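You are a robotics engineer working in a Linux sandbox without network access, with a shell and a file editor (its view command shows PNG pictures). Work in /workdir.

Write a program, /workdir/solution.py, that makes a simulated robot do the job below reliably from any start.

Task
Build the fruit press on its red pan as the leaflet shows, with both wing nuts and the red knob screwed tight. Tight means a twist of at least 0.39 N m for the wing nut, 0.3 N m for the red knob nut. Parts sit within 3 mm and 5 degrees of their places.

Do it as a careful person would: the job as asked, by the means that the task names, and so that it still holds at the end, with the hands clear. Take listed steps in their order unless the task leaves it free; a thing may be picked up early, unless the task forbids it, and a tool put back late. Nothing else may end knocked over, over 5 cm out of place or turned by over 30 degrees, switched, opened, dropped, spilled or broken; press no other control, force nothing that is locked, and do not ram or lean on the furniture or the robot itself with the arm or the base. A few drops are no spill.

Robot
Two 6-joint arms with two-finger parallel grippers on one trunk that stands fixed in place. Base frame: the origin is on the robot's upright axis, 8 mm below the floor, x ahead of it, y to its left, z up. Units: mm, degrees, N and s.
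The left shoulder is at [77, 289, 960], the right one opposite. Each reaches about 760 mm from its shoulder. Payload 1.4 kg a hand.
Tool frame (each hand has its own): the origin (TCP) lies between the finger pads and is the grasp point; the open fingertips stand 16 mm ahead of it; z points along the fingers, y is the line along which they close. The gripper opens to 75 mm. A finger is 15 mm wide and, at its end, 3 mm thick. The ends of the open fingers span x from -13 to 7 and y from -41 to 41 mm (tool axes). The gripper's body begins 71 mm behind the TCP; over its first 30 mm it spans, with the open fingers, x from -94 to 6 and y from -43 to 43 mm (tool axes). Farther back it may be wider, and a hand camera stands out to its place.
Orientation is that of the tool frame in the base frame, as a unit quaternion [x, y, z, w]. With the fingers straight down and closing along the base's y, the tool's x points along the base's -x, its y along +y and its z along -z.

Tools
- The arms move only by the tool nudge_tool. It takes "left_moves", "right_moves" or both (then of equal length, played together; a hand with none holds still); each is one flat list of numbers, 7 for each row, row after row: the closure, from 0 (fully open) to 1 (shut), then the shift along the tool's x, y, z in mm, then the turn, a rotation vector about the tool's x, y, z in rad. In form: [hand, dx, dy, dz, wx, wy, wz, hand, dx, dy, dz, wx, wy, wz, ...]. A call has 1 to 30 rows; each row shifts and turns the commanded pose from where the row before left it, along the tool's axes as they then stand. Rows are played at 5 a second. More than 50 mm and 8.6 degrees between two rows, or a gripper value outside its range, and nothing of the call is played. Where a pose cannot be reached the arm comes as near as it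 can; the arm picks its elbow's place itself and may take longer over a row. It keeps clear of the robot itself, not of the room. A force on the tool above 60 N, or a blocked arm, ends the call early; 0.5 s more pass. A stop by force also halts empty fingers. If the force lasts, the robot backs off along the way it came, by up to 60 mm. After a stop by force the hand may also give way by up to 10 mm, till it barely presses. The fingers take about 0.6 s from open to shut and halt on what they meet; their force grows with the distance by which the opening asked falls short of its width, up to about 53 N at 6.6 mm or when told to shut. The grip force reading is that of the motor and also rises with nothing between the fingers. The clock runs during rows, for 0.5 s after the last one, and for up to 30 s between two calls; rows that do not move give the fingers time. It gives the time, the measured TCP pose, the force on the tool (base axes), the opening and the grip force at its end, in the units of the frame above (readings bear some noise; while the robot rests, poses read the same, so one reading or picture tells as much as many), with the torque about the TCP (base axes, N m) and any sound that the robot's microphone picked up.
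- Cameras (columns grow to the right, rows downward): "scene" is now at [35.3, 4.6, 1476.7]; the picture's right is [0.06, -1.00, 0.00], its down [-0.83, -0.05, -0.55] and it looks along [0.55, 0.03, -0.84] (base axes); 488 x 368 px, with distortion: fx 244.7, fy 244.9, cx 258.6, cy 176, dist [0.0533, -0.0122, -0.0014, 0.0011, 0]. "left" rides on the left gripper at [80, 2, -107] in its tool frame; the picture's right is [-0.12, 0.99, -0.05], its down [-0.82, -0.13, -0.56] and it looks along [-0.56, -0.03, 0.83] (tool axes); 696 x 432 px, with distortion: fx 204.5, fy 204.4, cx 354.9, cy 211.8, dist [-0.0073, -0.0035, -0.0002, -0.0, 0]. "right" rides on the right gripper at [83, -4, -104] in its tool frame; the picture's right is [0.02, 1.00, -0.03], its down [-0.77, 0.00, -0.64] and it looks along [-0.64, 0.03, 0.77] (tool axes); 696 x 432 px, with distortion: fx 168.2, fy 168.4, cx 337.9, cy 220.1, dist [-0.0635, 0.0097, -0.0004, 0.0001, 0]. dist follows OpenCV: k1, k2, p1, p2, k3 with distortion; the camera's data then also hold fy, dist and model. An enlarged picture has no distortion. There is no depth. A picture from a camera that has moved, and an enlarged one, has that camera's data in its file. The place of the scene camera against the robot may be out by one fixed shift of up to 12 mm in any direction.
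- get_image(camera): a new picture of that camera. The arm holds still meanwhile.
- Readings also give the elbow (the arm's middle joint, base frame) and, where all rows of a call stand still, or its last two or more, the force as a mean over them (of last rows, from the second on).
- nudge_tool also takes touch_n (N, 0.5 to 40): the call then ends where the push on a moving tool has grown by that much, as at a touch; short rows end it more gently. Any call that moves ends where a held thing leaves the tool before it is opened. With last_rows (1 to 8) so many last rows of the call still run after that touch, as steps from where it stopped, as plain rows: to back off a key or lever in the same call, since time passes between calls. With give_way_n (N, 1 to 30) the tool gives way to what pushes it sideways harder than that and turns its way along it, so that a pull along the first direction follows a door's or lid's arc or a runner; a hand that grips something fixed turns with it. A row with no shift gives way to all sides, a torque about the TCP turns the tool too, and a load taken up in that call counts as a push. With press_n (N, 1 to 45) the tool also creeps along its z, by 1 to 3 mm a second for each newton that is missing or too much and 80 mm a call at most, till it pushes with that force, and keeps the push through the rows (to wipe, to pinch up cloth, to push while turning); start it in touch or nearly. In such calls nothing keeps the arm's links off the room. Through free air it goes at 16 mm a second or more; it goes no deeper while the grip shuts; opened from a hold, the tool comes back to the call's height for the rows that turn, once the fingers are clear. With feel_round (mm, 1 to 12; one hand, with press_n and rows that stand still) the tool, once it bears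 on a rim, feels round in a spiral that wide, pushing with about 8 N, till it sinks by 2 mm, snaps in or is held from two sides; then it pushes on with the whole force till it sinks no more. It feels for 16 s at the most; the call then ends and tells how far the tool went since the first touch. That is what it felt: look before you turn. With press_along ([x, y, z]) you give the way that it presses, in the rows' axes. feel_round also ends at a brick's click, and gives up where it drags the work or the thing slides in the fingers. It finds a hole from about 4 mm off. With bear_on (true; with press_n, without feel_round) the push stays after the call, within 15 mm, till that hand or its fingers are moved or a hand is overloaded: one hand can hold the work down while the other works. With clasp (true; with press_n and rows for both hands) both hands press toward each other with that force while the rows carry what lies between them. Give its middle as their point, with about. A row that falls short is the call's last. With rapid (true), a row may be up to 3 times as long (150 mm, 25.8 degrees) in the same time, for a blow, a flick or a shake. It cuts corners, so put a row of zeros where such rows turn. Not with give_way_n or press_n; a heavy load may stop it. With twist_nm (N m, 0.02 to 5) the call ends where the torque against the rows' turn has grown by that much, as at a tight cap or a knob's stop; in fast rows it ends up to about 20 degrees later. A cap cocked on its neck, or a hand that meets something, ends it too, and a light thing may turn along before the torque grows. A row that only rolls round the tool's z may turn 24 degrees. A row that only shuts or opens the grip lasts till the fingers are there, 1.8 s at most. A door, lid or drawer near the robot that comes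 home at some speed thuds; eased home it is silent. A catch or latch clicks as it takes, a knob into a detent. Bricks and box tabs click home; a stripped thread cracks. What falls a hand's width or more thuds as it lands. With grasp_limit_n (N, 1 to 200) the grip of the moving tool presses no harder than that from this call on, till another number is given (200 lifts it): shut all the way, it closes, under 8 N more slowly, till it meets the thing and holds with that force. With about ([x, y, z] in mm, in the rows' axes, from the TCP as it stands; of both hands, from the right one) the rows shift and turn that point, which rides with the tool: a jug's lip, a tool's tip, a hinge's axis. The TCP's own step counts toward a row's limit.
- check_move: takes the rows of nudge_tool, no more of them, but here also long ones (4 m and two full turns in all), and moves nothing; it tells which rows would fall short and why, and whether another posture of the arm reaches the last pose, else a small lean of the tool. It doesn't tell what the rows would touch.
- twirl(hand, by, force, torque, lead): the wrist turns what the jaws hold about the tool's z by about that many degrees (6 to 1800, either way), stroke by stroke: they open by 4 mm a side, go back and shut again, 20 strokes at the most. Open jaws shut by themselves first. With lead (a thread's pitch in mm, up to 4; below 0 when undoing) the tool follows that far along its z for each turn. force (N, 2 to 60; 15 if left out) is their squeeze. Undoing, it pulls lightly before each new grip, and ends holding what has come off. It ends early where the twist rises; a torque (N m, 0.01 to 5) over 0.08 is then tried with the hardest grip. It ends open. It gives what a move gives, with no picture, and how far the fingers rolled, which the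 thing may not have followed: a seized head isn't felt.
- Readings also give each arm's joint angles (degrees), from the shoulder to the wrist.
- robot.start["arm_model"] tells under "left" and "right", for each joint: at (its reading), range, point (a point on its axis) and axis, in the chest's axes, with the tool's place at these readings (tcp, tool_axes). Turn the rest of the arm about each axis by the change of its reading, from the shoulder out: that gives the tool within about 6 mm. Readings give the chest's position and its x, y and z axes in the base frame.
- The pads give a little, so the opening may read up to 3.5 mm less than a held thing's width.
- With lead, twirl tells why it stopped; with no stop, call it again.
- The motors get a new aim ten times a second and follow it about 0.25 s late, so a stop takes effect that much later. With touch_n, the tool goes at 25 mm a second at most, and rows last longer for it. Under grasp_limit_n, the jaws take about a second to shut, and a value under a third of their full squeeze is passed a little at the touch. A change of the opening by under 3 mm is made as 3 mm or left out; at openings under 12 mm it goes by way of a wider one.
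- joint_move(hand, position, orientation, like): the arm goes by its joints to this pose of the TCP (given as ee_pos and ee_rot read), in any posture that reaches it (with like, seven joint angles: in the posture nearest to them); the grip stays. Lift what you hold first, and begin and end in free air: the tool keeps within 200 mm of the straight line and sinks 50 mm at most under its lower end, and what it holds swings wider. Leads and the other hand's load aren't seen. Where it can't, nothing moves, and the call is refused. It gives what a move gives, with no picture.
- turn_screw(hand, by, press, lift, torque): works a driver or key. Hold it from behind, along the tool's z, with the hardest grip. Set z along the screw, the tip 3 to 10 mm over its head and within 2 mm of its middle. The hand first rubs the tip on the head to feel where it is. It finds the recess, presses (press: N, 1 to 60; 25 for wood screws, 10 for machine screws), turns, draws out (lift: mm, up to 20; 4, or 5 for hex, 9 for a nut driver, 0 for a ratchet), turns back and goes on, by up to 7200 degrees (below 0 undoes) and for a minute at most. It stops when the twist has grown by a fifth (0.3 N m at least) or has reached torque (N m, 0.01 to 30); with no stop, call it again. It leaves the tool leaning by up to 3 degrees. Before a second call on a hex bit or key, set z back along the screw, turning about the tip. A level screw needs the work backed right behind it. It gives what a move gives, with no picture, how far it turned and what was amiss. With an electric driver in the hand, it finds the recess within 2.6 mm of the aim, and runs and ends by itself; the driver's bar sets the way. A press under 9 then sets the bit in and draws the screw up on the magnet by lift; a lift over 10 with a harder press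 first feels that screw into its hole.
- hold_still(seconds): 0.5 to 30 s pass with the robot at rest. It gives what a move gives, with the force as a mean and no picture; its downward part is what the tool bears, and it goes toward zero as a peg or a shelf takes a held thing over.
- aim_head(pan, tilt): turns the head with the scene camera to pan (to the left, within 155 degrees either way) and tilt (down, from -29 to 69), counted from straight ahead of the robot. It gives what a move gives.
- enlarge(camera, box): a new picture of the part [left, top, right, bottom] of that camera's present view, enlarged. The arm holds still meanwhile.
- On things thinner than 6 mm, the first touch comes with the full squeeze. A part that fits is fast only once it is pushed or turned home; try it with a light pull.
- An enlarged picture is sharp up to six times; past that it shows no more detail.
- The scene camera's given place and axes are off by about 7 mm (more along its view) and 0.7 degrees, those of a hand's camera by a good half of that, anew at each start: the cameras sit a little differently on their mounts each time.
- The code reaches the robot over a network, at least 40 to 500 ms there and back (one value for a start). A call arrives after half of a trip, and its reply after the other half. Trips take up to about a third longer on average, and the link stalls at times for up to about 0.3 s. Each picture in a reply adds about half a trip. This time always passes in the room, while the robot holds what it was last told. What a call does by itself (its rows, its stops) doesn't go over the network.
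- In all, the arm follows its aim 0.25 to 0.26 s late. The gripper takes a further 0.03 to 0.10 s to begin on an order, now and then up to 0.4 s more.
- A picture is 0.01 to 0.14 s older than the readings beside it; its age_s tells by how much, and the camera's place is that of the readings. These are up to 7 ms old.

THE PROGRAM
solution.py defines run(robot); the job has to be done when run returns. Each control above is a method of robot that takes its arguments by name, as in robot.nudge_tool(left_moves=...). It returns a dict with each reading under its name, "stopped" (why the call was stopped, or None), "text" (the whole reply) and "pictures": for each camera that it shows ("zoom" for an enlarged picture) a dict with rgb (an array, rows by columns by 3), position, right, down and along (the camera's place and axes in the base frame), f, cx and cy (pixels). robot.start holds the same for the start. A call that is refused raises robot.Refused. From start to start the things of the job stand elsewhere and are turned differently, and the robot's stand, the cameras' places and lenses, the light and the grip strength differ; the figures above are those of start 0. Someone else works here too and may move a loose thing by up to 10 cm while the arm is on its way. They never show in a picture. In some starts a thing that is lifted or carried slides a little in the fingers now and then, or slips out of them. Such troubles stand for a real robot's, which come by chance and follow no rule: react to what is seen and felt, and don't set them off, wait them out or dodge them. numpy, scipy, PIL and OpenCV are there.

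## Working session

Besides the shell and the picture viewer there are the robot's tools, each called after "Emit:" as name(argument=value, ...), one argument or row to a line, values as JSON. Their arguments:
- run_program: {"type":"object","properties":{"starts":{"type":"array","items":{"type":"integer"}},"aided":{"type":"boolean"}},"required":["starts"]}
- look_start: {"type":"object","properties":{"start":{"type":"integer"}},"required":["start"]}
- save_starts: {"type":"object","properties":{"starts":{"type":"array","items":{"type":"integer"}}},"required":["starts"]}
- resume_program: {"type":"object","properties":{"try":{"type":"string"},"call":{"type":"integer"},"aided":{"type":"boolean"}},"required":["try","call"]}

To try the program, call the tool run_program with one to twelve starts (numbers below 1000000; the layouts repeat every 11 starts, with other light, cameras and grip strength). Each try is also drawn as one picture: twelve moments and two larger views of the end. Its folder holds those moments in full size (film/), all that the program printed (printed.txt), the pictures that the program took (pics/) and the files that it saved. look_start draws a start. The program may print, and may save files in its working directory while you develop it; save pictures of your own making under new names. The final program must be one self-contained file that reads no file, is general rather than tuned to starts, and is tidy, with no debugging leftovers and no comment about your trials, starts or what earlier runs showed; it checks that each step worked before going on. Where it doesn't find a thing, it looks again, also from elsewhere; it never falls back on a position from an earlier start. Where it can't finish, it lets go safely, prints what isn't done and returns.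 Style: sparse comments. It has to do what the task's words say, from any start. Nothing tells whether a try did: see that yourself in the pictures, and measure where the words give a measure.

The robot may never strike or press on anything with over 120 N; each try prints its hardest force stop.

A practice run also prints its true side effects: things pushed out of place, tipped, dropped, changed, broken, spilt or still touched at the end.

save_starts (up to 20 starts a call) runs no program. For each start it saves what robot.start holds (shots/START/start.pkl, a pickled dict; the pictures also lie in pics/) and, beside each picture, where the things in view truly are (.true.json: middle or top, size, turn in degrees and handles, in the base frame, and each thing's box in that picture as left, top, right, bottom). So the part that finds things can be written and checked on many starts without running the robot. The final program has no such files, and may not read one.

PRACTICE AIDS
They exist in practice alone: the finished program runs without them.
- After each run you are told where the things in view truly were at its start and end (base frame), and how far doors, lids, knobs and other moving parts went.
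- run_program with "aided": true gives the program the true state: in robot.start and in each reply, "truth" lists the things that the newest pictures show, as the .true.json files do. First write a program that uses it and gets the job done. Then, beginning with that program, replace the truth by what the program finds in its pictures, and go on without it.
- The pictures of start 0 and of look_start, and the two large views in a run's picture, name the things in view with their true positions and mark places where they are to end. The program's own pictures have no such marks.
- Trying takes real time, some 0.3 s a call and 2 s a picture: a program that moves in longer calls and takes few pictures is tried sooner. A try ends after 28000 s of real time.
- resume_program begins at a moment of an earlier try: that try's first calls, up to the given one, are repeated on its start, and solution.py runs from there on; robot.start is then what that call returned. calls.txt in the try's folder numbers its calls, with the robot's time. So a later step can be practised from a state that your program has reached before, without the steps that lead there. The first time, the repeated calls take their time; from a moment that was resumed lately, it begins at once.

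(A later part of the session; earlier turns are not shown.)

```bash
cd /workdir && cat src/survey.py
```

```text
COUNTS = {"ring": 1, "hoop": 1, "plate": 1, "beam": 1, "handle": 1, "knob": 1, "nut": 2, "stave": 8,
          "long sleeve": 2, "short sleeve": 2}
ALIKE = [["ring", "hoop"], ["plate"], ["beam"], ["handle"], ["knob"], ["nut"], ["stave"], ["long sleeve", "short sleeve"]]
BENCH = np.array([[150, -640], [870, 620]])
LEVEL, ASKEW = [8, 8, 2, 0.004, 0.004, 0.3], [5, 5, 2, 0.05, 0.05, 0.2]
PLINTH = Shape(10)
PLINTH.solid(oblong(-300, 0, -425, 425, -60), oblong(-300, 0, -425, 425, 0))
PLINTH.lines(*[np.array([[0, y, 0], [0, y, -60]]) for y in (-400, 400)])


def turns(kind, step, lying=False):
    """Yaws that tell a part's attitudes apart."""
    count = 1 + (kind in REVERSIBLE) if lying else SYMMETRY.get(kind)
    return np.arange(0, 2 * np.pi / count - 1e-6, np.radians(step)) if count else [0.0]


def best_views(views, point, radius, number):
    """The views that show the place around the point best, from different sides."""
    probes = point + np.vstack([polygon(radius, 15, 8), polygon(radius / 2, 40, 4)])
    worth = []
    for view in views:
        uv, depth = view.project(probes)
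        seen = view.inside(uv) & (depth > 30)
        for other, at in view.blocks:
            if seen.any():
                seen &= ~other.hides(apply(inv(at), probes), apply(inv(at), view.eye), 0)
        worth.append(seen.mean() ** 2 * min(1.5, view.f / np.linalg.norm(view.eye - point)))
    worth, ways, chosen = np.array(worth), unit([view.eye - point for view in views]), []
    while len(chosen) < number and worth.max() > 0.06:
        k = worth.argmax()
        chosen.append(views[k])
        worth *= np.clip(np.linalg.norm(ways - ways[k], axis=1) / 0.5, 0, 1)
    return chosen


class Thing:
    def __init__(self, kind, shape, place):
        self.kind, self.shape, self.pose = kind, shape, place
        self.home, self.seat = place, None

    @property
    def at(self):
        return self.pose[:3, 3]

    def corners(self):
        return apply(self.pose, self.shape.corners)

    def around(self, margin):
        """Points that enclose the part with a margin."""
        return np.vstack([self.corners() + margin * way for way in [*np.eye(3), *-np.eye(3)]])

    def variants(self, count):
        """Its pose, and if that would show, the same turned by count small steps either way."""
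        if self.kind not in SYMMETRY and not tipped(self.pose):
            return self.pose[None]
        middle = self.corners().mean(axis=0)
        step = 2 / norm((self.corners() - middle)[:, :2]).max()
        return upright(middle, step * np.arange(-count, count + 1)) @ pose(-middle) @ self.pose


class World:
    """The parts, and the table that they stand on."""

    def __init__(self):
        self.things, self.shapes, self.size, self.table = [], dict(SHAPES), 1.0, 742.0
        self.clutter, self.flats, self.plinth = np.zeros((0, 3)), np.zeros((0, 3)), pose([154, 0, 857])
        self.clearings, self.letdowns = np.zeros((0, 3)), []

    @property
    def pan(self):
        return self.things[0]

    def of(self, kind):
        return [thing for thing in self.things if thing.kind == kind]

    def missing(self, kind):
        return COUNTS[kind] - len(self.of(kind))

    def doubt(self, kind, place):
        """How often a part of this kind has given trouble at this place."""
        middle = self.shapes[kind].corners.mean(axis=0)
        return sum(kind == other and norm(apply(place, middle) - apply(at, middle)) < 8 for other, at in self.letdowns)

    def blocks(self, *but):
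        return [(thing.shape, thing.pose) for thing in self.things if thing not in but]

    def built(self):
        return [thing for thing in self.things if thing is self.pan or thing.seat]

    def loose(self):
        return [thing for thing in self.things[1:] if not thing.seat]

    def press(self):
        """The pan and what has been put on it, as one shape in the pan's frame."""
        shape = Shape()
        for thing in self.built():
            shape.add(thing.shape, inv(self.pan.pose) @ thing.pose)
        return shape

    def move_press(self, place):
        change = place @ inv(self.pan.pose)
        for thing in self.built():
            thing.pose = change @ thing.pose

    def resize(self, size):
        self.size = size
        self.shapes = {kind: shape.scaled(size) for kind, shape in SHAPES.items()}
        for thing in self.things:
            thing.shape = self.shapes[thing.kind]

    def rest(self, kind):
        """Heights above the table at which a part may stand."""
        return {"pan": [PAN_FLOOR * self.size], "beam": [12.2 * self.size]}.get(kind, [TRAY, 0.0])

    def overlaps(self, kind, place):
        core = self.shapes[kind].core
        return any(np.mean(thing.shape.distance(apply(inv(thing.pose) @ place, core)) < 1) > 0.05
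                   for thing in self.things if np.linalg.norm(thing.at - place[:3, 3]) < 250)

    def attitudes(self, kind):
        """The ways in which a part may stand or lie on a flat top."""
        corners, ways = self.shapes[kind].corners, [np.eye(4)]
        for tip, spin in np.radians(TIPPED.get(kind, [])):
            turn = rot_x(tip) @ rot_z(spin)
            ways.append(pose(-np.r_[turn[:2] @ corners.mean(axis=0), (corners @ turn[2]).min()], turn))
        return ways

    def proposals(self, kind, views, area, heights, number, attitude=np.eye(4)):
        """Likely places of a part within the area, the best first."""
        shape, found = self.shapes[kind], []
        radius = norm(apply(attitude, shape.corners)[:, :2]).max()
        cell = 4.0 if kind == "pan" else 3.0 if radius > 80 else 2.0
        counts = np.ceil((area[1] - area[0]) / (90 * cell)).astype(int)
        tile = (area[1] - area[0]) / counts
        for index in np.ndindex(*counts):
            middle = np.r_[area[0] + tile * (np.array(index) + 0.5), self.table]
            own = best_views(views, middle, 0.4 * tile.max(), 2 if radius > 40 else 4)
            places = [upright(middle + UP * z, yaw) @ attitude for z in heights
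                      for yaw in turns(kind, min(12, np.degrees(1.8 * cell / radius)), tipped(attitude))]
            if own:
                scores = scan(shape, places, own, cell, int(tile.max() / 2 / cell) + 2, most=60)
                found += peaks(scores, places, cell, number)
        free = (place for _, place in sorted(found, key=lambda f: -f[0]) if not self.overlaps(kind, place))
        return list(itertools.islice(free, number))

    def pin_down(self, kind, place, views):
        """Fits a part that stands or lies near the place."""
        thing, lying = Thing(kind, self.shapes[kind], place), tipped(place)
        middle, low = thing.corners()[:, :2].mean(axis=0), thing.corners()[:, 2].min()
        blocks = [block for block in self.blocks() if norm(block[1][:3, 3] - thing.at) < 250]
        views = best_views(views, np.r_[middle, low], 0.6 * norm(thing.corners()[:, :2] - middle).max(), 6)
        if not views:
            return Fit(place, 0.0, 0.0, 1.0)
        heights = np.arange(0, 22, TRAY) if lying else self.rest(kind)
        places = np.vstack([raised(thing.variants(2), self.table + z - low) for z in heights])
        start = peaks(scan(thing.shape, places, views[:4], 1.3, 6, blocks=blocks), places, 1.3, 1)[0][1]
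        return refine(thing.shape, start, views, ASKEW if lying else LEVEL, blocks, (3, 2, 1.2, 0.7)[not lying:])

    def find(self, kinds, views, area, least, spare=5, lying=False):
        """Adds the missing parts of these kinds, as far as the views show them."""
        worth = lambda found: merit(found[1]) - 0.05 * self.doubt(found[0], found[1].pose)
        fits = [(kind, self.pin_down(kind, place, views)) for kind in kinds if self.missing(kind)
                for attitude in self.attitudes(kind)[:None if lying else 1]
                for place in self.proposals(kind, views, area, [np.mean(self.rest(kind))],
                                            2 * self.missing(kind) + spare, attitude)]
        while fits := [(kind, fit) for kind, fit in fits if self.missing(kind) and not self.overlaps(kind, fit.pose)]:
            kind, best = max(fits, key=worth)
            if worth((kind, best)) < least:
                return
            thing = Thing(kind, self.shapes[kind], best.pose)
            self.things.append(thing)
            fits = [(kind, self.pin_down(kind, fit.pose, views) if norm(fit.pose[:3, 3] - thing.at) < 70 else fit)
                    for kind, fit in fits if self.missing(kind) and not self.overlaps(kind, fit.pose)]

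    def find_plinth(self, views):
        """The front edge of the robot's own stand, which may overhang the table."""
        axes = np.eye(3)[::2]
        place = peaks(scan(PLINTH, [self.plinth], views, 3, 7, axes), [self.plinth], 3, 1, axes)[0][1]
        self.plinth = refine(PLINTH, place, views, [5, 0.01, 5, 0.01, 0.0001, 0.01], widths=(3, 2)).pose

    def find_pan(self, scene, views):
        """The pan gives the table's height and the size of all parts."""
        best = None
        for place in self.proposals("pan", [scene], BENCH, [5, 17, 35], 3):
            fit = refine(SHAPES["pan"], place, [scene], [10, 10, 30, 0.01, 0.01, 0.2], widths=(6, 4, 2.5, 1.5))
            best = fit if best is None or fit.quality > best.quality else best
        own = best_views(views, best.pose[:3, 3], 70, 10)
        trials = [(size, pose(scene.eye + size * (best.pose[:3, 3] - scene.eye), best.pose[:3, :3]))
                  for size in np.arange(0.91, 1.11, 0.005)]
        size, place = max(trials, key=lambda t: scan(SHAPES["pan"].scaled(t[0]), [t[1]], own, 3.0).item())
        for widths in (3, 2), (1.2, 0.7):
            fit = refine(SHAPES["pan"].scaled(size), place, own, [5, 5, 5, 0.02, 0.02, 0.05, 0.02], widths=widths)
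            size, place = size * fit.size, fit.pose
        if fit.quality < 0.25:
            raise Trouble("the pan is not in sight")
        self.resize(size)
        self.things.append(Thing("pan", self.shapes["pan"], place))
        self.table = place[2, 3] - PAN_FLOOR * size

    def level(self, views):
        """Refits what has been found, and gives the change of frame that makes the table level."""
        rows, wanted, weights, sizes = [], [], [], []
        for thing in self.things:
            radius = np.abs(thing.shape.corners).max()
            own = best_views(views, thing.at, 0.6 * radius, 10)
            fit = refine(thing.shape, thing.pose, own, [3, 3, 5, 0.02, 0.02, 0.05, 0.01], self.blocks(thing), (2, 1.2, 0.7))
            thing.pose = fit.pose
            if radius > 90:
                sizes.append(fit.size)
            normal = fit.pose[:3, 2]
            rows += [[1, *(thing.at[:2] - [450, 0])], [0, 1, 0], [0, 0, 1]]
            wanted += [thing.at[2] - self.rest(thing.kind)[0], -normal[0], -normal[1]]
            weights += [1 / 0.6, radius / 0.6, radius / 0.6]
        rows, wanted, weights = np.array(rows), np.array(wanted), np.array(weights)
        trust = weights
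        for _ in range(8):
            plane = np.linalg.lstsq(rows * trust[:, None], wanted * trust, rcond=None)[0]
            trust = weights / np.hypot(1, weights * (rows @ plane - wanted))
        self.resize(self.size * np.median(sizes))
        self.table = plane[0]
        pivot = pose([450, 0, plane[0]])
        change = nudged(pivot, np.array([0, 0, 0, -plane[2], plane[1], 0])) @ inv(pivot)
        for thing in self.things:
            thing.pose = upright(apply(change, thing.at), yaw_of(change @ thing.pose))
        for view in views:
            view.rebase(change)
        self.clutter, self.plinth = apply(change, self.clutter), change @ self.plinth
        return change

    def tidy(self):
        """Keeps those points of the clutter that belong to something else that stands on the table."""
        points = self.clutter[(self.clutter[:, 2] > self.table + 16) & (self.clutter[:, 0] > 250)]
        for thing in self.things:
            points = points[thing.shape.distance(apply(inv(thing.pose), points)) > 20]
        self.clutter = points[(norm(points[:, None] - points) < 45).sum(axis=1) >= 4]

    def find_flats(self, scene):
        """Bare patches of table or tray among the parts, and the wider ones that the large parts will leave."""
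        grid = np.moveaxis(np.mgrid[BENCH[0, 0]:BENCH[1, 0], BENCH[0, 1]:BENCH[1, 1]], 0, -1)
        uv = scene.project(np.dstack([grid, np.full(grid.shape[:2], self.table + 2)]))[0]
        plan = cv2.remap(scene.rgb, uv.astype(np.float32), None, cv2.INTER_LINEAR)
        plan = cv2.GaussianBlur(np.log(plan.astype(np.float32) + 20), (0, 0), 1.5)
        rough = np.hypot(*[norm(slope) for slope in np.gradient(plan, axis=(0, 1))]) > 0.045
        among = np.zeros(rough.shape, np.uint8)
        outline = cv2.convexHull(np.int32([thing.at[1::-1] - BENCH[0, ::-1] for thing in self.things]))
        cv2.fillConvexPoly(among, outline, 1)
        cv2.fillConvexPoly(among, cv2.convexHull(np.int32(self.pan.corners()[:, 1::-1] - BENCH[0, ::-1])), 0)
        flat = (ndimage.distance_transform_edt(scene.inside(uv) & ~rough) > 21) & (among > 0) & (grid % 6 == 0).all(axis=2)
        green = plan[..., 1] - plan[..., 0]
        tray = green[tuple(np.int32(self.of("hoop")[0].at[:2] - BENCH[0]))]
        on_tray = green[flat] > (tray + np.percentile(green[flat], 20)) / 2
        self.flats = np.c_[grid[flat], self.table + TRAY * on_tray]
        self.clearings = np.array([self.of(kind)[0].at for kind in ("ring", "hoop", "plate")])
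```

```bash
cd /workdir && cat src/job.py src/screw.py src/main.py
```

```text
CAMERAS = ("scene", *SIDE)
HOVER, ATTEMPTS = 8.0, 7
THREAD = {"nut": 5.0, "knob": 5.0}
FLAT = [5, 5, 0.01, 0.0001, 0.0001, 0.05]


class Eyes:
    """Everything that is found out by looking."""

    def __init__(self, rig, world):
        self.rig, self.world = rig, world

    def space(self, area):
        return np.vstack([oblong(*np.ravel(area, "F"), self.world.table + z) for z in (0, 90)])

    def overview(self):
        return mosaic(self.rig, self.space([[230, -600], [850, 600]]), 950)

    def survey(self):
        rig, world = self.rig, self.world
        world.things.clear()
        shots, scene = tour(rig), self.overview()
        world.clutter = calibrate(rig, shots, scene)
        for arm, _, _, view in shots:
            tool = view.pose @ inv(arm.mount)
            view.blocks = jaws(tool, arm.width) + [(arm.palm, tool)]
        views = [scene] + [view for _, _, _, view in shots]
        world.find_plinth(views)
        for view in views:
            view.blocks.append((PLINTH, world.plinth))
        world.find_pan(scene, views)
        rig.rebase(world.level(views))
        for kinds in ALIKE[:3]:
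            world.find(kinds, views, BENCH, 0.4)
        rig.rebase(world.level(views))
        for least, spare in (0.47, 5), (0.36, 25):
            for kinds in ALIKE:
                world.find(kinds, views, BENCH, least, spare)
        return views

    def blocks(self):
        return [(PLINTH, self.world.plinth)] + [block for arm in self.rig.arms.values() for block in arm.blocks()]

    def look(self, points, names=CAMERAS):
        """Enlarged views of the points from those cameras that face them."""
        rig, views, blocks = self.rig, [], self.blocks()
        for name in names:
            x, y, depth = apply(inv(rig.camera(name)), points.mean(axis=0))
            if name == "scene" or np.all(np.abs([x, y]) * rig.lens[name]["f"] < 0.6 * depth * np.array(rig.lens[name]["size"])):
                views.append(enlarged(rig, name, *box_around(rig, name, points, 6)))
                views[-1].blocks = blocks
        return views

    def anchor(self, views, far=False):
        """Follows the press if it has moved, and corrects each view so that the press fits it."""
        world = self.world
        press, blocks, place = world.press(), world.blocks(*world.built()), world.pan.pose
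        places = place @ upright([0, 0, 0], np.radians(np.arange(-45, 46, 3) if far else [0, -2, 2, -4, 4]))
        starts = [place, *hunches(press, places, views, *((3, 42, 3) if far else (1.5, 10, 2)), blocks)]
        fit = likeliest(press, starts, views, FLAT, blocks, widths=(3, 2, 1.2, 0.7)[not far:])
        if fit.quality < 0.36:
            raise Trouble("the press is not where it was")
        if norm(gap(fit.pose, place) * [1, 1, 1, 0, 0, 90]) > 1.6 and fit.seen > 0.3:
            world.move_press(place := fit.pose)
        for view in () if far else views:
            seen = refine(press, place, [view], [0.8] * 3 + [0.004] * 3, blocks, (2.5, 1.5, 0.8, 0.5), view.pose)
            view.pose = place @ inv(seen.pose) @ view.pose
        return fit

    def in_hand(self, arm, thing, views, scope):
        """Where a held part is; it can only have slid and turned between the pads."""
        frame, blocks = arm.tool() @ pose(PAD), self.world.blocks(thing)
        step = 2.5 / norm(thing.corners() - frame[:3, 3]).max()
        places = frame @ pose(r=rot_y(np.arange(-5 * scope, 5 * scope + 1) * step)) @ inv(frame) @ thing.pose
        starts = [*raised(thing.pose, [0, -2.5, -5]),
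                  *hunches(thing.shape, places, views, 1.2, 4 + 6 * scope, 2 + scope, blocks, frame[:3, ::2].T)]
        return likeliest(thing.shape, starts, views, [3, 1.5, 3, 0.03, 0.06, 0.03], blocks, frame=frame)

    def standing(self, thing, views):
        """Where a part is that should be within a few millimetres of its last place."""
        blocks, places, lean = self.world.blocks(thing), thing.variants(1), 0.03 if tipped(thing.pose) else 0.004
        starts = [thing.pose, *hunches(thing.shape, places, views, 1.2, 5, 2, blocks)]
        return likeliest(thing.shape, starts, views, [2, 2, 0.7, lean, lean, 0.1 if len(places) > 1 else 1e-4], blocks)

    def seated(self, thing, spot, names=CAMERAS):
        """Where a part is that should have slid down to a spot on the press."""
        place, own = self.world.pan.pose @ spot, inv(self.world.pan.pose) @ thing.pose
        views = self.look(np.vstack([apply(place, thing.shape.corners) - 15 * UP, thing.corners() + 25 * UP]), names)
        self.anchor(views)
        place, own, blocks = self.world.pan.pose @ spot, self.world.pan.pose @ own, self.world.blocks(thing)
        starts = [*raised(place, np.arange(0, 26, 2.5)), own]
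        if thing.kind == "nut":
            places = (raised(place, np.arange(-1, 9, 1.5))[:, None] @ upright([0, 0, 0], turns("nut", 6))).reshape(-1, 4, 4)
            starts = [own, *places[np.argsort(-scan(thing.shape, places, views, 1.0, 1).max(axis=(1, 2)))[:6]]]
        return likeliest(thing.shape, starts, views, [0.5, 0.5, 2, 0.02, 0.02, 0.1 if thing.kind == "nut" else 0.02], blocks)


class Job:
    def __init__(self, robot):
        self.rig, self.world = Rig(robot), World()
        self.eyes = Eyes(self.rig, self.world)
        self.move = self.grip = self.spot = self.last = None

    def target(self, height=0.0):
        return raised(self.world.pan.pose @ self.spot, height)

    def tips(self, height):
        """Where the points of the held part should be that have to find their way in."""
        two = self.move.thing.kind in ("ring", "hoop", "beam")
        return apply(self.target(height), [[-ROD, 0, 0], [ROD, 0, 0]] if two else [[0, 0, 0]])

    def holding(self):
        """Follows the held part, and tells whether the jaws still stand at its width."""
        arm = self.move.arm
        self.move.thing.pose = arm.tool() @ inv(self.grip)
        return -5 < arm.width - self.move.grasp.width < 3.5

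    def check(self, stopped=None):
        if self.move and not self.holding():
            raise Trouble(f"the {self.move.thing.kind} is not in the fingers as it should be")
        if stopped:
            raise Trouble(f"the arm was stopped ({stopped})")

    def travel(self, arm, target):
        points, load = hand_points(arm, max(arm.width, 75 * (1 - arm.closure))), None
        if self.move and self.move.arm is arm:
            load = self.move.thing
            points = np.vstack([points, apply(inv(self.grip), load.shape.skin)])
        other, = set(self.rig.arms.values()) - {arm}
        rows = route(arm, Relief(self.world, load), other.balls(other.tool()), arm.true_pose(arm.wish), target, points)
        arm.goal = target
        self.check(arm.run(rows))

    def stand_by(self, but=None, move=None):
        for arm in sorted(self.rig.arms.values(), key=lambda arm: -arm.tool()[2, 3]):
            if arm is not but and norm(gap(target := lookout(arm, self.world, move), arm.tool())[:3]) > 30:
                self.travel(arm, target)
                arm.open_to(75)

    def descend(self, arm, target, height):
        """Brings the open fingers straight down to a pose."""
        arm.settle(raised(target, height), 1.5)
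        arm.trim()
        self.check(arm.glide(raised(target, 3), 10))
        arm.trim()
        self.check(arm.glide(target, 2))
        if norm(arm.miss()) > 6:
            raise Trouble("the fingers have met something")

    def pick(self, move):
        arm, thing, grasp = move.arm, move.thing, move.grasp
        self.stand_by(arm, move)
        self.last, thing.pose = move, move.source
        height = thing.corners()[:, 2].max() - apply(thing.pose @ grasp.approach, PAD)[2] + 20
        arm.open_to(grasp.opening)
        self.travel(arm, raised(thing.pose, height) @ grasp.approach)
        fit = self.eyes.standing(thing, self.eyes.look(thing.around(10), (arm.hand, "scene")))
        if merit(fit) < 0.35 - 0.05 * self.world.doubt(thing.kind, thing.pose):
            raise Trouble(f"the {thing.kind} is no longer where it was")
        thing.pose = fit.pose
        self.descend(arm, thing.pose @ grasp.approach, height)
        arm.open_to(0, 2)
        slip = arm.miss() @ arm.goal[:3, :3] * [1, 0, 1]
        self.move, self.grip, self.spot = move, grasp.tool @ pose(-slip), inv(self.world.pan.pose) @ move.target
        if not self.holding():
            self.move = None
            arm.open_to(grasp.opening, 1)
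            raise Trouble(f"the fingers have missed the {thing.kind}")

    def sight(self, anchored=True):
        """Measures how the part sits in the hand, and tells by how much that has changed."""
        arm, thing = self.move.arm, self.move.thing
        self.check()
        for scope, least in (1, 0.38), (3, 0.25):
            views = self.eyes.look(np.vstack([thing.corners() + scope * shift for shift in [*polygon(12, -25, 4), 5 * UP]]))
            if anchored:
                self.eyes.anchor(views)
            fit = self.eyes.in_hand(arm, thing, views, scope)
            if merit(fit) > least:
                change = norm(apply(fit.pose, thing.shape.corners) - thing.corners()).max()
                thing.pose, self.grip = fit.pose, inv(fit.pose) @ arm.tool()
                return change
        raise Trouble(f"the {thing.kind} can't be seen in the fingers")

    def sink(self, height, speed, within):
        """Lowers the part to a height above its target, shaking it if it hangs; tells whether it got there."""
        arm, tips = self.move.arm, self.tips(height)
        self.check(arm.glide(self.target(height) @ self.grip, speed))
        if -arm.miss(tips)[:, 2].min() > within:
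            self.check(arm.shake(tips.mean(axis=0), 4))
        return -arm.miss(tips)[:, 2].min() < within

    def aim(self, height, within=0.8):
        """Holds the part over its target."""
        self.move.arm.settle(self.target(height) @ self.grip, within, self.tips(height))

    def let_go(self):
        arm, thing, width = self.move.arm, self.move.thing, self.move.grasp.width
        self.move = None
        arm.open_to(ajar(max(width, arm.width)), 1)
        depth = thing.corners()[:, 2].max() - apply(arm.tool(), PAD)[2]
        self.check(arm.glide(drawn_in(arm, raised(arm.goal, [depth + 22]))[0], 10))

    def put_down(self):
        """Stands the part on the table."""
        thing = self.move.thing
        self.travel(self.move.arm, self.target(25) @ self.grip)
        with contextlib.suppress(Trouble):
            self.sight(False)
        self.aim(12, 2)
        self.sink(-2.5, 4, 15)
        self.let_go()
        thing.pose = self.target()

    def insert(self, seat):
        """Feeds the held part into its seat, trying again a little to one side if it lands on an edge."""
        move, short = self.move, self.move.short
        self.travel(move.arm, self.target(seat.entry + HOVER + 6) @ self.grip)
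        for probe in np.vstack([np.zeros((2, 3)), polygon(2, 0, 6)[[0, 3, 1, 4, 2, 5]]]):
            if self.sight() > 4:
                (cost,), (short,) = rate(move.arm, Relief(self.world, move.thing), self.target([0]) @ self.grip,
                                         move.grasp.width + 3, seat.entry + HOVER, seat.drop + 4)
                if np.isinf(cost):
                    raise Trouble(f"the {seat.kind} has slid too far in the fingers")
                self.aim(seat.entry + HOVER, 2)
                self.sight()
            self.grip = pose(probe) @ self.grip
            self.aim(seat.entry + HOVER)
            height = max(seat.entry - 10, short, THREAD.get(seat.kind, 0))
            if self.sink(height, 4, 5):
                break
            self.sink(seat.entry + HOVER, 8, 15)
        else:
            raise Trouble(f"the {seat.kind} doesn't go in")
        end = THREAD.get(seat.kind, short if short > 0.5 else -1.5)
        for height in np.linspace(height, end, int((height - end) / 40) + 2)[1:]:
            if not self.sink(height, 10, 6):
                self.sight()
                if not self.sink(height, 10, 6):
                    move.arm.relax()
                    break
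        self.let_go()

    def fill(self, planner, seat):
        """Brings a part to the seat, by way of a stop if the grasp has to be changed."""
        world = self.world
        loose = [thing for thing in world.of(seat.kind) if not thing.seat]
        if not loose:
            raise Trouble(f"no {seat.kind} is to be found")
        while True:
            move, direct = planner.next_move(loose, seat)
            try:
                self.pick(move)
                if direct:
                    self.insert(seat)
                    break
                self.put_down()
            except Trouble:
                planner.shun(move.grasp)
                raise
        thing, fit = move.thing, self.eyes.seated(move.thing, self.spot)
        thing.pose, doubt = fit.pose, world.doubt(seat.kind, fit.pose)
        if merit(fit) < 0.3 - 0.05 * doubt or gap(fit.pose, self.target())[2] > THREAD.get(seat.kind, 0) * 1.3 + 2.8 + doubt:
            raise Trouble(f"the {seat.kind} doesn't sit in its place")
        thing.seat, self.last = seat, None

    def free_hands(self):
        """Stands whatever is held on the table and brings both hands clear."""
        if self.move and (self.holding() or self.move.arm.width > 3):
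            self.move = self.move._replace(grasp=self.move.grasp._replace(width=self.move.arm.width + 1))
            self.spot = inv(self.world.pan.pose) @ refuge(self.world, self.move, self.grip)
            self.put_down()
        self.move = None
        for arm in self.rig.arms.values():
            if arm.closure == 1 and arm.width > 1:
                arm.relax()
                arm.open_to(arm.width + 10, 1)
        self.stand_by()

    def seek(self, spots, views):
        """Looks for missing parts around the spots and then all over the table, from afar and from closer by."""
        world, arms = self.world, self.rig.arms
        for spot, side in itertools.product([*spots, *itertools.product((690, 330), (-430, -10, 410))], (0, -1, 1)):
            if not any(map(world.missing, COUNTS)):
                break
            area = (np.array(spot[:2]) + [[-210], [210]]).clip(*BENCH)
            arm = arms["left" if spot[1] > 0 else "right"]
            if side:
                self.stand_by(arm)
                self.travel(arm, vantage(arm, np.r_[area.mean(axis=0), world.table], side))
            views = views + self.eyes.look(self.eyes.space(area), [arm.hand] if side else SIDE)
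            for kinds in ALIKE:
                world.find(kinds, views, area, 0.42, 10, True)
        for kinds in ALIKE:
            world.find(kinds, views, BENCH, 0.3, 20, True)

    def survey(self):
        """Calibrates the arms and finds all parts."""
        views = self.eyes.survey()
        self.seek([], views)
        for kind in COUNTS:
            if not self.world.of(kind):
                raise Trouble(f"no {kind} is to be found")
        self.world.tidy()
        self.world.find_flats(views[0])

    def recover(self):
        """Frees the hands, and finds the press and every loose part anew."""
        world, eyes, suspect = self.world, self.eyes, self.last and self.last.thing
        if self.last:
            world.letdowns.append((suspect.kind, self.last.source))
        self.free_hands()
        views = [eyes.overview(), *eyes.look((suspect or world.pan).around(60), SIDE)]
        views[0].blocks = eyes.blocks()
        eyes.anchor(views, far=True)
        lost = []
        for thing in world.loose():
            fit = eyes.standing(thing, views)
            if thing is suspect and merit(fit) > 0.42:
                thing.pose = fit.pose
            elif thing is suspect or (fit.quality < 0.4 and fit.seen > 0.5):
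                lost.append((thing, fit))
        for thing, _ in lost:
            world.things.remove(thing)
        self.last = None
        self.seek([thing.at for thing, _ in lost], views)
        world.things += [thing for thing, fit in lost if world.missing(thing.kind) and merit(fit) > 0.2]

    def persist(self, step):
        """Tries a step again, after a new look at everything, until it works."""
        for attempt in range(ATTEMPTS):
            try:
                if attempt and self.world.things:
                    self.recover()
                return step()
            except Trouble:
                if attempt == ATTEMPTS - 1:
                    raise


PITCH, MOST_TURNS = 1.25, 10
TIGHT = {"nut": 0.62, "knob": 0.52}
SNUG = 0.15
QUARTER = np.pi / 2


class Screwing:
    """One hand holds the pan while the other turns a nut down, stroke by stroke."""

    def __init__(self, job, thing):
        self.job, self.world, self.thing = job, job.world, thing
        self.holder, self.rim, self.sweep = share_out(job.rig, job.world, thing)
        self.arm = self.sweep.arm
        self.grasps = [grasp_at(hold, self.sweep.tilt, job.world.size) for hold in TURNING_HOLDS[thing.kind]]
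        self.azimuth, self.grasp = self.next_grip()
        self.gape, self.idle, self.snug = self.grasps[-1].width + GAPE, [0.0], False

    def next_grip(self):
        """Where the next stroke begins; a wing nut is taken by its hub or, a quarter turn on, by its wing tips."""
        if self.thing.kind != "nut":
            return self.sweep.high, self.grasps[0]
        quarters, rest = divmod(self.sweep.high + 0.08 - yaw_of(self.thing.pose), QUARTER)
        return self.sweep.high - max(rest - 0.08, 0), self.grasps[int(quarters) % 2]

    def tool(self):
        return upright(self.thing.at, self.azimuth) @ self.grasp.tool

    def swing(self, azimuth, rest=1, **options):
        """Swings the hand round the nut."""
        arm, angle, axis = self.arm, azimuth - self.azimuth, pose(self.thing.at)
        self.azimuth = azimuth
        back = lambda s: axis @ upright([0, 0, 0], (s - 1) * angle) @ inv(axis) @ self.tool()
        stray = gap(arm.goal, back(0))
        arm.goal = self.tool()
        return arm.run(arm.rows(lambda s: arm.joints_for(nudged(back(s), (1 - s) * stray)), turn=0.128), rest, **options)

    def follow(self):
        """The shut jaws tell where the nut is and how far it has turned."""
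        tool = self.arm.tool()
        across = unit(tool[:3, 1] * [1, 1, 0])
        return (apply(tool, PAD) - self.thing.at) @ across * across, wrap(np.arctan2(-across[0], across[1]) - self.azimuth)

    def twist(self):
        arm = self.arm
        return arm.torque[2] + np.cross(arm.tool()[:3, 3] - self.thing.at, arm.force)[2] / 1000

    def tightness(self):
        return self.twist() - np.clip(np.median(self.idle), 0, 0.2)

    def look(self):
        fit = self.job.eyes.seated(self.thing, self.thing.seat.place, ("scene", self.arm.hand))
        if fit.quality > 0.3:
            self.thing.pose = upright(fit.pose[:3, 3], yaw_of(fit.pose))
        return fit.quality > 0.3

    def take_places(self):
        """Puts one pair of open fingers astride the pan's rim and the other around the nut."""
        job, holder, arm, rim = self.job, self.holder, self.arm, self.world.pan.pose @ self.rim
        job.stand_by(holder)
        holder.open_to(RIM_GAPE)
        job.travel(holder, raised(rim, 25))
        job.descend(holder, rim, 25)
        arm.open_to(self.gape)
        job.travel(arm, raised(self.tool(), 28))
        self.look()
        job.descend(arm, self.tool(), 22)

    def leave(self):
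        job, holder, arm = self.job, self.holder, self.arm
        job.check(arm.glide(drawn_in(arm, raised(arm.goal, [35]))[0], 10))
        job.travel(arm, lookout(arm, self.world))
        job.check(holder.glide(raised(holder.goal, 25), 10, opening=RIM_GAPE))

    def gripped(self):
        return abs(self.arm.width + 0.5 - self.grasp.width) < 3.5

    def run_down(self):
        """Turns the nut to the end of the stroke; tells whether it began to bind."""
        if self.swing(self.sweep.low, 2, opening=0, twist_nm=0.25):
            self.azimuth += self.follow()[1]
            return True
        self.idle.append(self.twist())
        return self.tightness() > SNUG

    def tighten(self):
        """Holds the pan and turns on by small steps, to the end of the stroke at most; tells whether the nut is tight."""
        if self.holder.closure < 1:
            self.holder.open_to(0, 1)
        if not 1.5 < self.holder.width < 9:
            raise Trouble("the fingers have missed the pan's rim")
        self.arm.open_to(0, 1)
        missing = TIGHT[self.thing.kind]
        while self.gripped() and missing > 0 and self.azimuth > self.sweep.low:
            self.job.check(self.swing(max(self.sweep.low, self.azimuth - np.clip(missing / 2, 0.06, 0.2)), 3))
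            missing = TIGHT[self.thing.kind] - self.tightness()
        return missing <= 0

    def stroke(self):
        """Takes the nut anew and turns it; tells whether it is tight."""
        thing = self.thing
        start, self.grasp = self.next_grip()
        self.job.check(self.swing(start, opening=self.gape))
        self.arm.trim()
        self.snug = self.snug or self.run_down()
        tight = self.snug and self.tighten()
        self.snug = self.snug and self.tightness() > SNUG / 2
        shift, lag = self.follow()
        self.azimuth, self.arm.goal = self.azimuth + lag, self.arm.tool()
        angle, sure = self.azimuth - start, self.gripped()
        thing.pose = nudged(thing.pose, sure * np.r_[0.7 * shift + UP * PITCH * angle / (2 * np.pi), 0, 0, angle])
        if self.snug:
            self.swing(self.azimuth)
        return tight and sure

    def run(self):
        self.take_places()
        for count in range(1, int(MOST_TURNS * 2 * np.pi / (self.sweep.high - self.sweep.low))):
            tight, felt = self.stroke(), self.gripped()
            if tight or not felt or count % 6 == 0:
                self.arm.open_to(self.gape, 1)
                if not self.look() and not felt:
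                    self.world.things.remove(self.thing)
                    raise Trouble(f"the {self.thing.kind} is gone from its thread")
            if tight and gap(self.thing.pose, self.world.pan.pose @ self.thing.seat.place)[2] < 3:
                return self.leave()
        raise Trouble(f"the {self.thing.kind} doesn't get tight")


def finish(job, planner, seat):
    """Fills a seat, and screws its part tight if it is a nut."""
    if all(thing.seat is not seat for thing in job.world.things):
        job.fill(planner, seat)
    if seat.kind in TIGHT:
        Screwing(job, next(thing for thing in job.world.things if thing.seat is seat)).run()


def run(robot):
    job, undone = Job(robot), [seat.kind for group in seats(1) for seat in group]
    try:
        job.persist(job.survey)
        for group in seats(job.world.size):
            planner = Planner(job.rig, job.world, group[0].kind)
            for seat in planner.order(group):
                job.persist(lambda: finish(job, planner, seat))
                undone.pop(0)
    except Trouble as trouble:
        print(f"The press is not finished, as {trouble}. Not done: {', '.join(undone)}.")
    if job.world.things:
        with contextlib.suppress(Trouble):
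            job.persist(job.free_hands)
```

```bash
cd /workdir && cat src/plan.py
```

```text
CELL, CORNER, CELLS = 1.5, np.array([-90.0, -750.0]), np.array([720, 1000])
MARGINS = [1.5, 3, 4.5, 7.5, 12, 18, 30, 42]
CRAMP = np.array([12, 5, 2.2, 0.7, 0])
PAD = np.array([-0.75, 0, 9.1])
LEDGE, DETOUR, GAPE, RIM_GAPE, ELBOW_ROOM = 16.0, 4.0, 16.0, 22.0, 35.0
TILTS, NOTCH = np.radians(np.arange(-30, 91, 7.5)), np.radians(5)


class Relief:
    """The heights of everything on the table, widened by each of the margins."""

    def __init__(self, world, but=None, bare=None, more=()):
        heights, ledges = (np.full(CELLS, world.table + z, np.float32) for z in (TRAY, LEDGE))
        if bare is not None:
            corners = apply(bare, but.shape.corners)
            middle, radius = cv2.minEnclosingCircle(self.cells(corners)[:, ::-1].astype(np.float32))
            for ground in heights, ledges:
                cv2.circle(ground, np.int32(middle), int(radius + 22 / CELL), corners[:, 2].min(), -1)
        for point in world.clutter[np.argsort(world.clutter[:, 2])]:
            cv2.circle(heights, self.cells(point)[::-1], int(14 / CELL), point[2] + 4, -1)
        for shape, place in [(PLINTH, world.plinth), *world.blocks(but), *more]:
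            for solid in shape.solids:
                self.stamp(heights, solid, place)
        self.maps = []
        for step in np.diff([0, *MARGINS]) / CELL:
            disc = norm(np.moveaxis(np.mgrid[-step:step + 1, -step:step + 1], 0, -1)) < step + 0.3
            heights = cv2.dilate(heights, disc.astype(np.uint8))
            self.maps.append(heights.ravel())
            heights = np.maximum(heights, ledges)

    @staticmethod
    def cells(points):
        return np.clip(((points[..., :2] - CORNER) / CELL + 0.5).astype(np.int32), 0, CELLS - 1)

    def stamp(self, heights, solid, place):
        cells = self.cells(apply(place, solid.corners))
        window = tuple(slice(a, b + 1) for a, b in zip(cells.min(axis=0), cells.max(axis=0)))
        planes = solid.planes @ inv(place)
        rise = np.where(np.abs(planes[:, 2]) < 1e-4, 1e-4, planes[:, 2])
        z = (0.4 - (np.moveaxis(np.mgrid[window], 0, -1) * CELL + CORNER) @ planes[:, :2].T - planes[:, 3]) / rise
        top, bottom = z[..., rise > 0].min(axis=-1), z[..., rise < 0].max(axis=-1)
        heights[window] = np.maximum(heights[window], np.where(top > bottom, top - 0.4, 0))

    def excess(self, points, levels):
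        """For each level of margin, how far each set of points must rise to be clear."""
        cells = self.cells(points) @ [CELLS[1], 1]
        return np.array([(self.maps[level][cells] - points[..., 2]).max(axis=-1) for level in levels])

    def lift(self, arm, tools, points, levels):
        """The same for tool poses, with points that ride on the tool, and with the arm."""
        placed = points @ np.swapaxes(tools[:, :3, :3], 1, 2) + tools[:, None, :3, 3]
        return np.maximum(self.excess(placed, levels) + 1.5, self.excess(arm.links(tools), [-1]) + 44)


def hand_points(arm, opening):
    return np.vstack([arm.palm.skin] + [apply(at, shape.skin) for shape, at in jaws(np.eye(4), opening)])


def ajar(width):
    return max(width + 6, 12.5)


class Grasp(NamedTuple):
    """The tool in the part's frame once the jaws have shut, and before that, as they may turn the part."""
    tool: np.ndarray
    width: float
    approach: np.ndarray
    opening: float
    cost: float


class Hold(NamedTuple):
    """Where to pinch a part: the height of the fingertips, the width there, and the hand's azimuth in degrees."""
    low: float
    width: float
    cost: float = 0.0
    azimuth: float = 0.0
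    at: tuple = (0, 0)
    twist: float = 0.0


def band_holds(radius, width, depths):
    return [Hold(low, width, cost + abs(along) / 10, flat + side, turned([radius, along, 0], np.radians(flat))[:2])
            for flat in (45, 90, 135) for side in (-90, 90) for along in (-9, 0, 9) for low, cost in depths]


def stave_holds(low, cost):
    return ([Hold(low, 11, cost + abs(x) / 8, at=(x, 0)) for x in (-7, 0, 7)] +
            [Hold(low, 11, cost + 1 + abs(twist) / 7, twist=twist) for twist in (-36, -24, -12, 12, 24, 36)] +
            [Hold(low, 31.6, cost + 0.5, 90)])


HOLDS = {
    "ring": band_holds(52.2, 17.6, [(4, 0)]),
    "hoop": band_holds(60.55, 2.7, [(6, 0), (8, 0.7)]),
    "stave": stave_holds(72, 0) + stave_holds(80, 1) + [Hold(84, 11, 3), Hold(84, 31.6, 3, 90), Hold(68, 31.6, 4, 90, (0, -5.5))],
    "long sleeve": [Hold(40, 17.5), Hold(47, 17.5, 0.7), Hold(32, 17.5, 4, at=(-2.5, 0))],
    "short sleeve": [Hold(21, 17.5), Hold(28, 17.5, 0.7), Hold(21, 17.5, 4, at=(-2.5, 0))],
    "plate": [Hold(100, 20.4), Hold(106, 20.4, 1), Hold(80, 20.4, 4)],
    "beam": [Hold(70, 11), Hold(70, 11, 0, 90), Hold(5, 31.4, 1)],
    "nut": [Hold(3, 18.8, abs(skew) / 9, skew) for skew in (-17, 0, 17)] +
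           [Hold(10, 42, 3 + abs(skew) / 9, 90 + skew) for skew in (-15, 0, 15)],
    "handle": [Hold(2.6, 8.2, 0, azimuth, (24, 0)) for azimuth in (0, 180)],
    "knob": [Hold(5, 29.5)],
}
TURNING_HOLDS = {"nut": [Hold(4, 18.8), Hold(10, 42)], "knob": [Hold(6, 29.5)]}


def grasp_at(hold, tilt, size):
    axes = leaning(np.radians(hold.azimuth), tilt)
    pad = np.r_[hold.at, hold.low] * size + UP * 6.4 * (np.cos(tilt) + abs(np.sin(tilt)))
    tool, width = pose(pad - axes @ PAD, axes), hold.width * size
    return Grasp(tool, width, upright([0, 0, 0], np.radians(hold.twist)) @ tool,
                 max(width + 11, 16) + 0.5 * abs(hold.twist), hold.cost + 1.5 * tilt ** 2)


def grasps(holds, size):
    return [grasp_at(hold, tilt, size) for hold, tilt in itertools.product(holds, TILTS)]


def twins(kind, shape):
    """The turns that leave a part looking the same."""
    count = SYMMETRY.get(kind, 24)
    spins = upright([0, 0, 0], np.arange(count) * 2 * np.pi / count)
    if kind in REVERSIBLE:
        return np.vstack([spins, spins @ pose(UP * shape.corners[:, 2].max(), rot_x(np.pi))])
    return spins


def rate(arm, relief, tools, opening, rise, drop=0.0):
    """What it costs to come straight down by rise to each tool pose, and how far above it to let go."""
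    cost, short = np.full(len(tools), np.inf), np.zeros(len(tools))
    margin = np.minimum(arm.margin(tools), arm.margin(raised(tools, rise)) + 3)
    usable = np.flatnonzero((margin > 3) & (tools[:, 2, 2] < 0.1))
    points = hand_points(arm, opening)
    for some in np.array_split(usable, len(usable) // 100 + 1):
        lift = relief.lift(arm, tools[some], points, range(len(CRAMP))).clip(0)
        price = np.where(lift > drop, np.inf, CRAMP[:, None] + 3 * lift / (drop + 3))
        cost[some] = price.min(axis=0) + (18 - margin[some]).clip(0) ** 2 / 45
        short[some] = lift[price.argmin(axis=0), np.arange(len(some))]
    return cost, short


class Reach(NamedTuple):
    """For each of a list of grasps, the best way for an arm to hold a part at one place."""
    cost: np.ndarray
    part: np.ndarray
    short: np.ndarray


def reach(arm, relief, places, tools, openings, rise, drop=0.0):
    tools, openings = np.array(tools), np.array(openings)
    best = Reach(np.zeros(len(tools)), np.zeros(tools.shape), np.zeros(len(tools)))
    for opening in np.unique(openings):
        some = np.flatnonzero(openings == opening)
        rated = rate(arm, relief, (places @ tools[some, None]).reshape(-1, 4, 4), opening, rise, drop)
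        cost, short = np.reshape(rated, (2, len(some), -1))
        pick = np.arange(len(some)), cost.argmin(axis=1)
        best.cost[some], best.part[some], best.short[some] = cost[pick], places[pick[1]], short[pick]
    return best


class Move(NamedTuple):
    cost: float
    arm: Arm
    thing: Thing
    grasp: Grasp
    source: np.ndarray
    target: np.ndarray
    short: float


class Planner:
    """Chooses arm, grasp and part for one kind of part."""

    def __init__(self, rig, world, kind):
        self.arms, self.world = list(rig.arms.values()), world
        self.grasps, self.twins = grasps(HOLDS[kind], world.size), twins(kind, world.shapes[kind])

    def picks(self, relief, place):
        return {arm: reach(arm, relief, place @ self.twins, [g.approach for g in self.grasps],
                           [g.opening for g in self.grasps], 35) for arm in self.arms}

    def puts(self, relief, place, entry=20.0, drop=0.0):
        return {arm: reach(arm, relief, place @ self.twins, [g.tool for g in self.grasps],
                           [ajar(g.width) for g in self.grasps], entry + 15, drop) for arm in self.arms}

    def join(self, thing, picks, puts):
        total = np.array([picks[arm].cost + puts[arm].cost + [g.cost for g in self.grasps] for arm in self.arms])
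        which, k = np.unravel_index(total.argmin(), total.shape)
        arm = self.arms[which]
        return Move(total.min() + self.world.doubt(thing.kind, thing.pose), arm, thing, self.grasps[k],
                    picks[arm].part[k], puts[arm].part[k], puts[arm].short[k])

    def shun(self, grasp):
        """Makes a grasp that has failed, and those like it, dearer."""
        self.grasps = [g._replace(cost=g.cost + 2 * (norm(gap(g.approach, grasp.approach)[3:]) < 0.15)) for g in self.grasps]

    def next_move(self, things, seat):
        """The best move towards the seat, and whether it ends there or at a stop where the grasp is changed."""
        puts = self.puts(Relief(self.world), self.world.pan.pose @ seat.place, seat.entry, seat.drop)
        picks = {thing: self.picks(Relief(self.world, thing, thing.pose), thing.pose) for thing in things}
        best = min((self.join(thing, picks[thing], puts) for thing in things), key=lambda move: move.cost)
        cost, direct = best.cost, True
        if cost > DETOUR + 3:
            thing = min(things, key=lambda t: min((r.cost + [g.cost for g in self.grasps]).min() for r in picks[t].values()))
            for relief, place in stops(self.world, thing):
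                first = self.join(thing, picks[thing], self.puts(relief, place))
                total = first.cost + DETOUR
                if total < cost and (total := total + self.join(thing, self.picks(relief, place), puts).cost) < cost:
                    best, cost, direct = first, total, False
        if not np.isfinite(cost):
            raise Trouble(f"no arm can bring a {seat.kind} to its place")
        return best, direct

    def order(self, group):
        """The seats in an order that leaves room for the fingers: the reverse of taking the easiest out first."""
        world, order = self.world, []
        standing = {Thing(seat.kind, world.shapes[seat.kind], world.pan.pose @ seat.place): seat for seat in group}

        def effort(thing):
            relief = Relief(world, more=[(other.shape, other.pose) for other in standing if other is not thing])
            puts = self.puts(relief, thing.pose, standing[thing].entry, standing[thing].drop)
            return min((r.cost + [g.cost for g in self.grasps]).min() for r in puts.values())

        while standing:
            order.insert(0, standing.pop(min(standing, key=effort)))
        return order


class Sweep(NamedTuple):
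    """How an arm turns a nut: the tilt of its fingers, and the azimuths between which they swing."""
    cost: float
    arm: Arm
    tilt: float
    low: float
    high: float


def turning_costs(arm, world, thing):
    """Tool poses on a nut, by tilt and azimuth, and what each costs."""
    holds, relief = TURNING_HOLDS[thing.kind], Relief(world, thing)
    round_about = upright((world.pan.pose @ thing.seat.place)[:3, 3], np.arange(72) * NOTCH)
    tools = np.vstack([round_about @ grasp_at(holds[0], tilt, world.size).tool for tilt in TILTS[2:-1]])
    cost = rate(arm, relief, tools, holds[-1].width * world.size + GAPE, 30)[0] + 1.5 * TILTS[2:-1].repeat(72) ** 2
    cost[np.isinf(rate(arm, relief, tools, holds[0].width * world.size, 0)[0])] = np.inf
    return tools, cost


def best_sweep(arm, kind, cost):
    sweeps = []
    for count in (18, 36) if kind == "nut" else (10, 14, 18, 24, 30, 36):
        worst = ndimage.maximum_filter1d(cost.reshape(-1, 72), count + 1, mode="wrap")
        tilt, middle = divmod(worst.argmin(), 72)
        sweeps.append(Sweep(worst.min() + 70 / count, arm, TILTS[2 + tilt], *(middle + np.array([-count, count]) / 2) * NOTCH))
    return min(sweeps, key=lambda sweep: sweep.cost)


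def rim_grasps(size):
    """Tool poses in the pan's frame that pinch the straight parts of its rim."""
    spots = [upright([0, 0, 0], k * np.pi / 2) @ pose([out * size, along * size, 3.3], rot_y(lean))
             for k, (out, half) in enumerate([(114.5, 33), (75.5, 72)] * 2) for along in (-half, half) for lean in (0, 0.1, 0.2)]
    return np.vstack([spots @ grasp_at(Hold(0, 0, 0, side), tilt, size).tool
                      for side in (-90, 90) for tilt in np.radians(np.arange(-15, 58, 3))])


def share_out(rig, world, thing):
    """Which arm holds the pan by its rim and how, and how the other turns the nut."""
    options, tools, at = [], world.pan.pose @ rim_grasps(world.size), (world.pan.pose @ thing.seat.place)[:3, 3]
    for holder, turner in itertools.permutations(rig.arms.values()):
        cost = rate(holder, Relief(world), tools, RIM_GAPE, 35)[0] + 15 * np.abs(tools[:, 2, 1])
        cost -= norm((tools @ [0, 0, -100, 1])[:, :2] - at[:2]) / 40
        turning, effort = turning_costs(turner, world, thing)
        usable = np.isfinite(effort)
        while np.isfinite(cost.min()) and usable.any():
            k, total = cost.argmin(), effort.copy()
            balls = holder.balls(tools[k])
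            room = np.minimum(turner.room(turning[usable], balls), turner.room(raised(turning[usable], 30), balls))
            total[usable] += np.where(room < ELBOW_ROOM, np.inf, (2 - room / ELBOW_ROOM).clip(0) * 2)
            sweep = best_sweep(turner, thing.kind, total)
            options.append((cost[k] + sweep.cost, holder, inv(world.pan.pose) @ tools[k], sweep))
            cost[norm((tools - tools[k]) @ [0, 0, -100, 1]) < 15] = np.inf
    if not np.isfinite(min([option[0] for option in options], default=np.inf)):
        raise Trouble(f"the arms can't both hold the pan and turn the {thing.kind}")
    return min(options, key=lambda option: option[0])[1:]


def stops(world, thing):
    """Free places, well apart and near the pan, where a part could be stood; each with the relief to judge it by."""
    radius = norm(thing.shape.corners[:, :2]).max()
    footprint = np.vstack([polygon(r, 0, 16) for r in np.linspace(0, radius, 5)])
    spots = np.vstack([world.flats, world.clearings]) if radius < 30 else world.clearings[:3 if radius < 60 else 2]
    spots = spots[np.argsort(norm(spots - world.pan.at * [0.8, 0.3, 1]))]
    crowded = Relief(world, thing).excess((spots * [1, 1, 0] + UP * (world.table + LEDGE + 1))[:, None] + footprint, [6])[0] > 0
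    chosen = []
    for spot in spots[~crowded] if thing.kind != "beam" else ():
        if len(chosen) < 7 and all(norm(spot - other) > 70 for other in chosen):
            chosen.append(spot)
            relief = Relief(world, thing, pose(spot))
            for yaw in turns(thing.kind, 22.5):
                yield relief, upright(spot, yaw)


def refuge(world, move, grip):
    """Where to leave a held part: at a free place, or else where it was found."""
    thing = move.thing
    for relief, place in itertools.chain(stops(world, thing), [(Relief(world, thing, thing.home), thing.home)]):
        best = reach(move.arm, relief, place @ twins(thing.kind, thing.shape), [grip], [ajar(move.grasp.width)], 35, 3)
        if best.cost[0] < (np.inf if place is thing.home else 3):
            return best.part[0]
    return move.source


def drawn_in(arm, tools):
    """The nearest poses that the arm can reach."""
    q = arm.posture(tools)[0]
    q += np.outer((JOINT_LOW[2] + arm.offset[2] - q[:, 2]).clip(0), [0, -0.5, 1, -0.5, 0, 0])
    return arm.base @ fk(arm.hand, q.clip(JOINT_LOW + arm.offset, JOINT_HIGH + arm.offset))


def route(arm, relief, balls, start, end, points, level=5):
    """Rows that go up from one tool pose, over everything, and down to another."""
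    columns = []
    for tool in start, end:
        stack = drawn_in(arm, raised(tool, np.arange(0, 330, 15)))
        tight, free = relief.lift(arm, stack, points, [0, level])
        blocked = (tight > 0) & (norm(stack[:, :2, 3] - tool[:2, 3]) > 1.5)
        stack = stack[:np.argmax(np.r_[False, blocked[1:], True])]
        columns.append([stack[:k + 1] for k in np.flatnonzero(free[:len(stack)] < -1.5 * level)[::-1][::2]])
    detours = [(a, b, bow) for a, b in itertools.product(*columns) for bow in (0, 0.15, 0.3, 0.5)]
    along = np.linspace(0, 1, 45)[:, None]
    for up, down, bow in sorted(detours, key=lambda d: len(d[0]) + len(d[1]) + 20 * d[2]):
        hump = np.array([0, -bow, bow / 3, 0, 0, 0])
        path = lambda a, b, s: a + s * (b - a) + 4 * s * (1 - s) * hump
        tools = arm.base @ fk(arm.hand, path(arm.posture(up[-1])[0], arm.posture(down[-1])[0], along))
        room = arm.room(np.vstack([up, tools, down]), balls)
        if (relief.lift(arm, tools, points, [level]).max() < -1.5 * level and
                room.min() > min(ELBOW_ROOM, room[0], room[-len(down)]) - 8):
            up, down = [np.array([arm.joints_for(tool) for tool in column]) for column in ([start, *up[1:]], [end, *down[1:]])]
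            return arm.through(up) + arm.rows(functools.partial(path, up[-1], down[-1])) + arm.through(down[::-1])
    if level > 2:
        return route(arm, relief, balls, start, end, points, level - 1)
    raise Trouble("there is no clear way for the arm")


def facing(arm, spots, azimuths, point):
    """Tool poses at the spots, and how badly the hand's camera sees the point from each."""
    tools = np.vstack([pose(spot, leaning(azimuths, tilt)) for spot in spots for tilt in np.radians([35, 43, 51, 59])])
    seen = unit((inv(tools) @ np.r_[point, 1])[:, :3] - arm.mount[:3, 3])
    return tools, norm(seen - unit([-0.35, 0, 1])) + (10 - arm.margin(tools)).clip(0)


def lookout(arm, world, move=None):
    """A tool pose to one side, above everything and out of the way of a move, with a view of the press."""
    spots = [[x, np.clip(world.pan.at[1] - SIDE[arm.hand] * aside, -600, 600), world.table + 310]
             for x in (240, 290, 340) for aside in range(380, 700, 60)]
    tools, cost = facing(arm, spots, SIDE[arm.hand] * np.radians(np.arange(10, 90, 8)), world.pan.at + 90 * UP)
    cost += norm(tools[:, :3, 3] - world.pan.at) / 300
    if move:
        ends = move.arm.posture(drawn_in(move.arm, raised(np.array([move.source, move.target]) @ move.grasp.tool, 150)))[0]
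        for tool in [move.source @ move.grasp.tool, *move.arm.base @ fk(move.arm.hand, np.linspace(*ends, 4))]:
            cost += (2 * ELBOW_ROOM - arm.room(tools, move.arm.balls(tool))).clip(0) / 20
    return tools[cost.argmin()]


def vantage(arm, point, side):
    """A tool pose above everything, with a closer view of a point from one side."""
    x, y, _ = point - base_of(arm.hand)
    azimuths = np.arctan2(y, x) + side * np.linspace(0.2, 0.9, 6)
    spots = [np.maximum(point - turned([back, 0, -290], azimuths[3]), [200, -600, 0]) for back in range(0, 400, 50)]
    tools, cost = facing(arm, spots, azimuths, point)
    return tools[cost.argmin()]


class Seat(NamedTuple):
    """Where a part belongs in the pan's frame, how far above that it enters, and from how high it may be let go."""
    kind: str
    place: np.ndarray
    entry: float
    drop: float


def seats(size):
    def seat(kind, x, z, top, drop, turn=0.0, yaw=0.0):
        return Seat(kind, upright([0, 0, 0], turn) @ upright([x * size, 0, z * size], yaw), (top - z) * size, drop)

    return [[seat("ring", 0, 0, ROD_TOP, 6)],
            [seat("stave", 52.2, 3, 16.3, 6, k * np.pi / 4, np.pi / 2) for k in range(8)],
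            [seat("long sleeve", x, 10.6, ROD_TOP, 45) for x in (-ROD, ROD)],
            [seat("hoop", 0, 71.9, ROD_TOP, 23)],
            [seat("plate", 0, 0, 96, 3)],
            [seat("short sleeve", x, 89, ROD_TOP, 10) for x in (-ROD, ROD)],
            [seat("beam", 0, 132.4, ROD_TOP, 3)],
            [seat("nut", x, 146.4, ROD_TOP, 2) for x in (-ROD, ROD)],
            [seat("handle", 0, 200.7, 224.4, 2)],
            [seat("knob", 0, 213.1, 224.4, 2)]]
```

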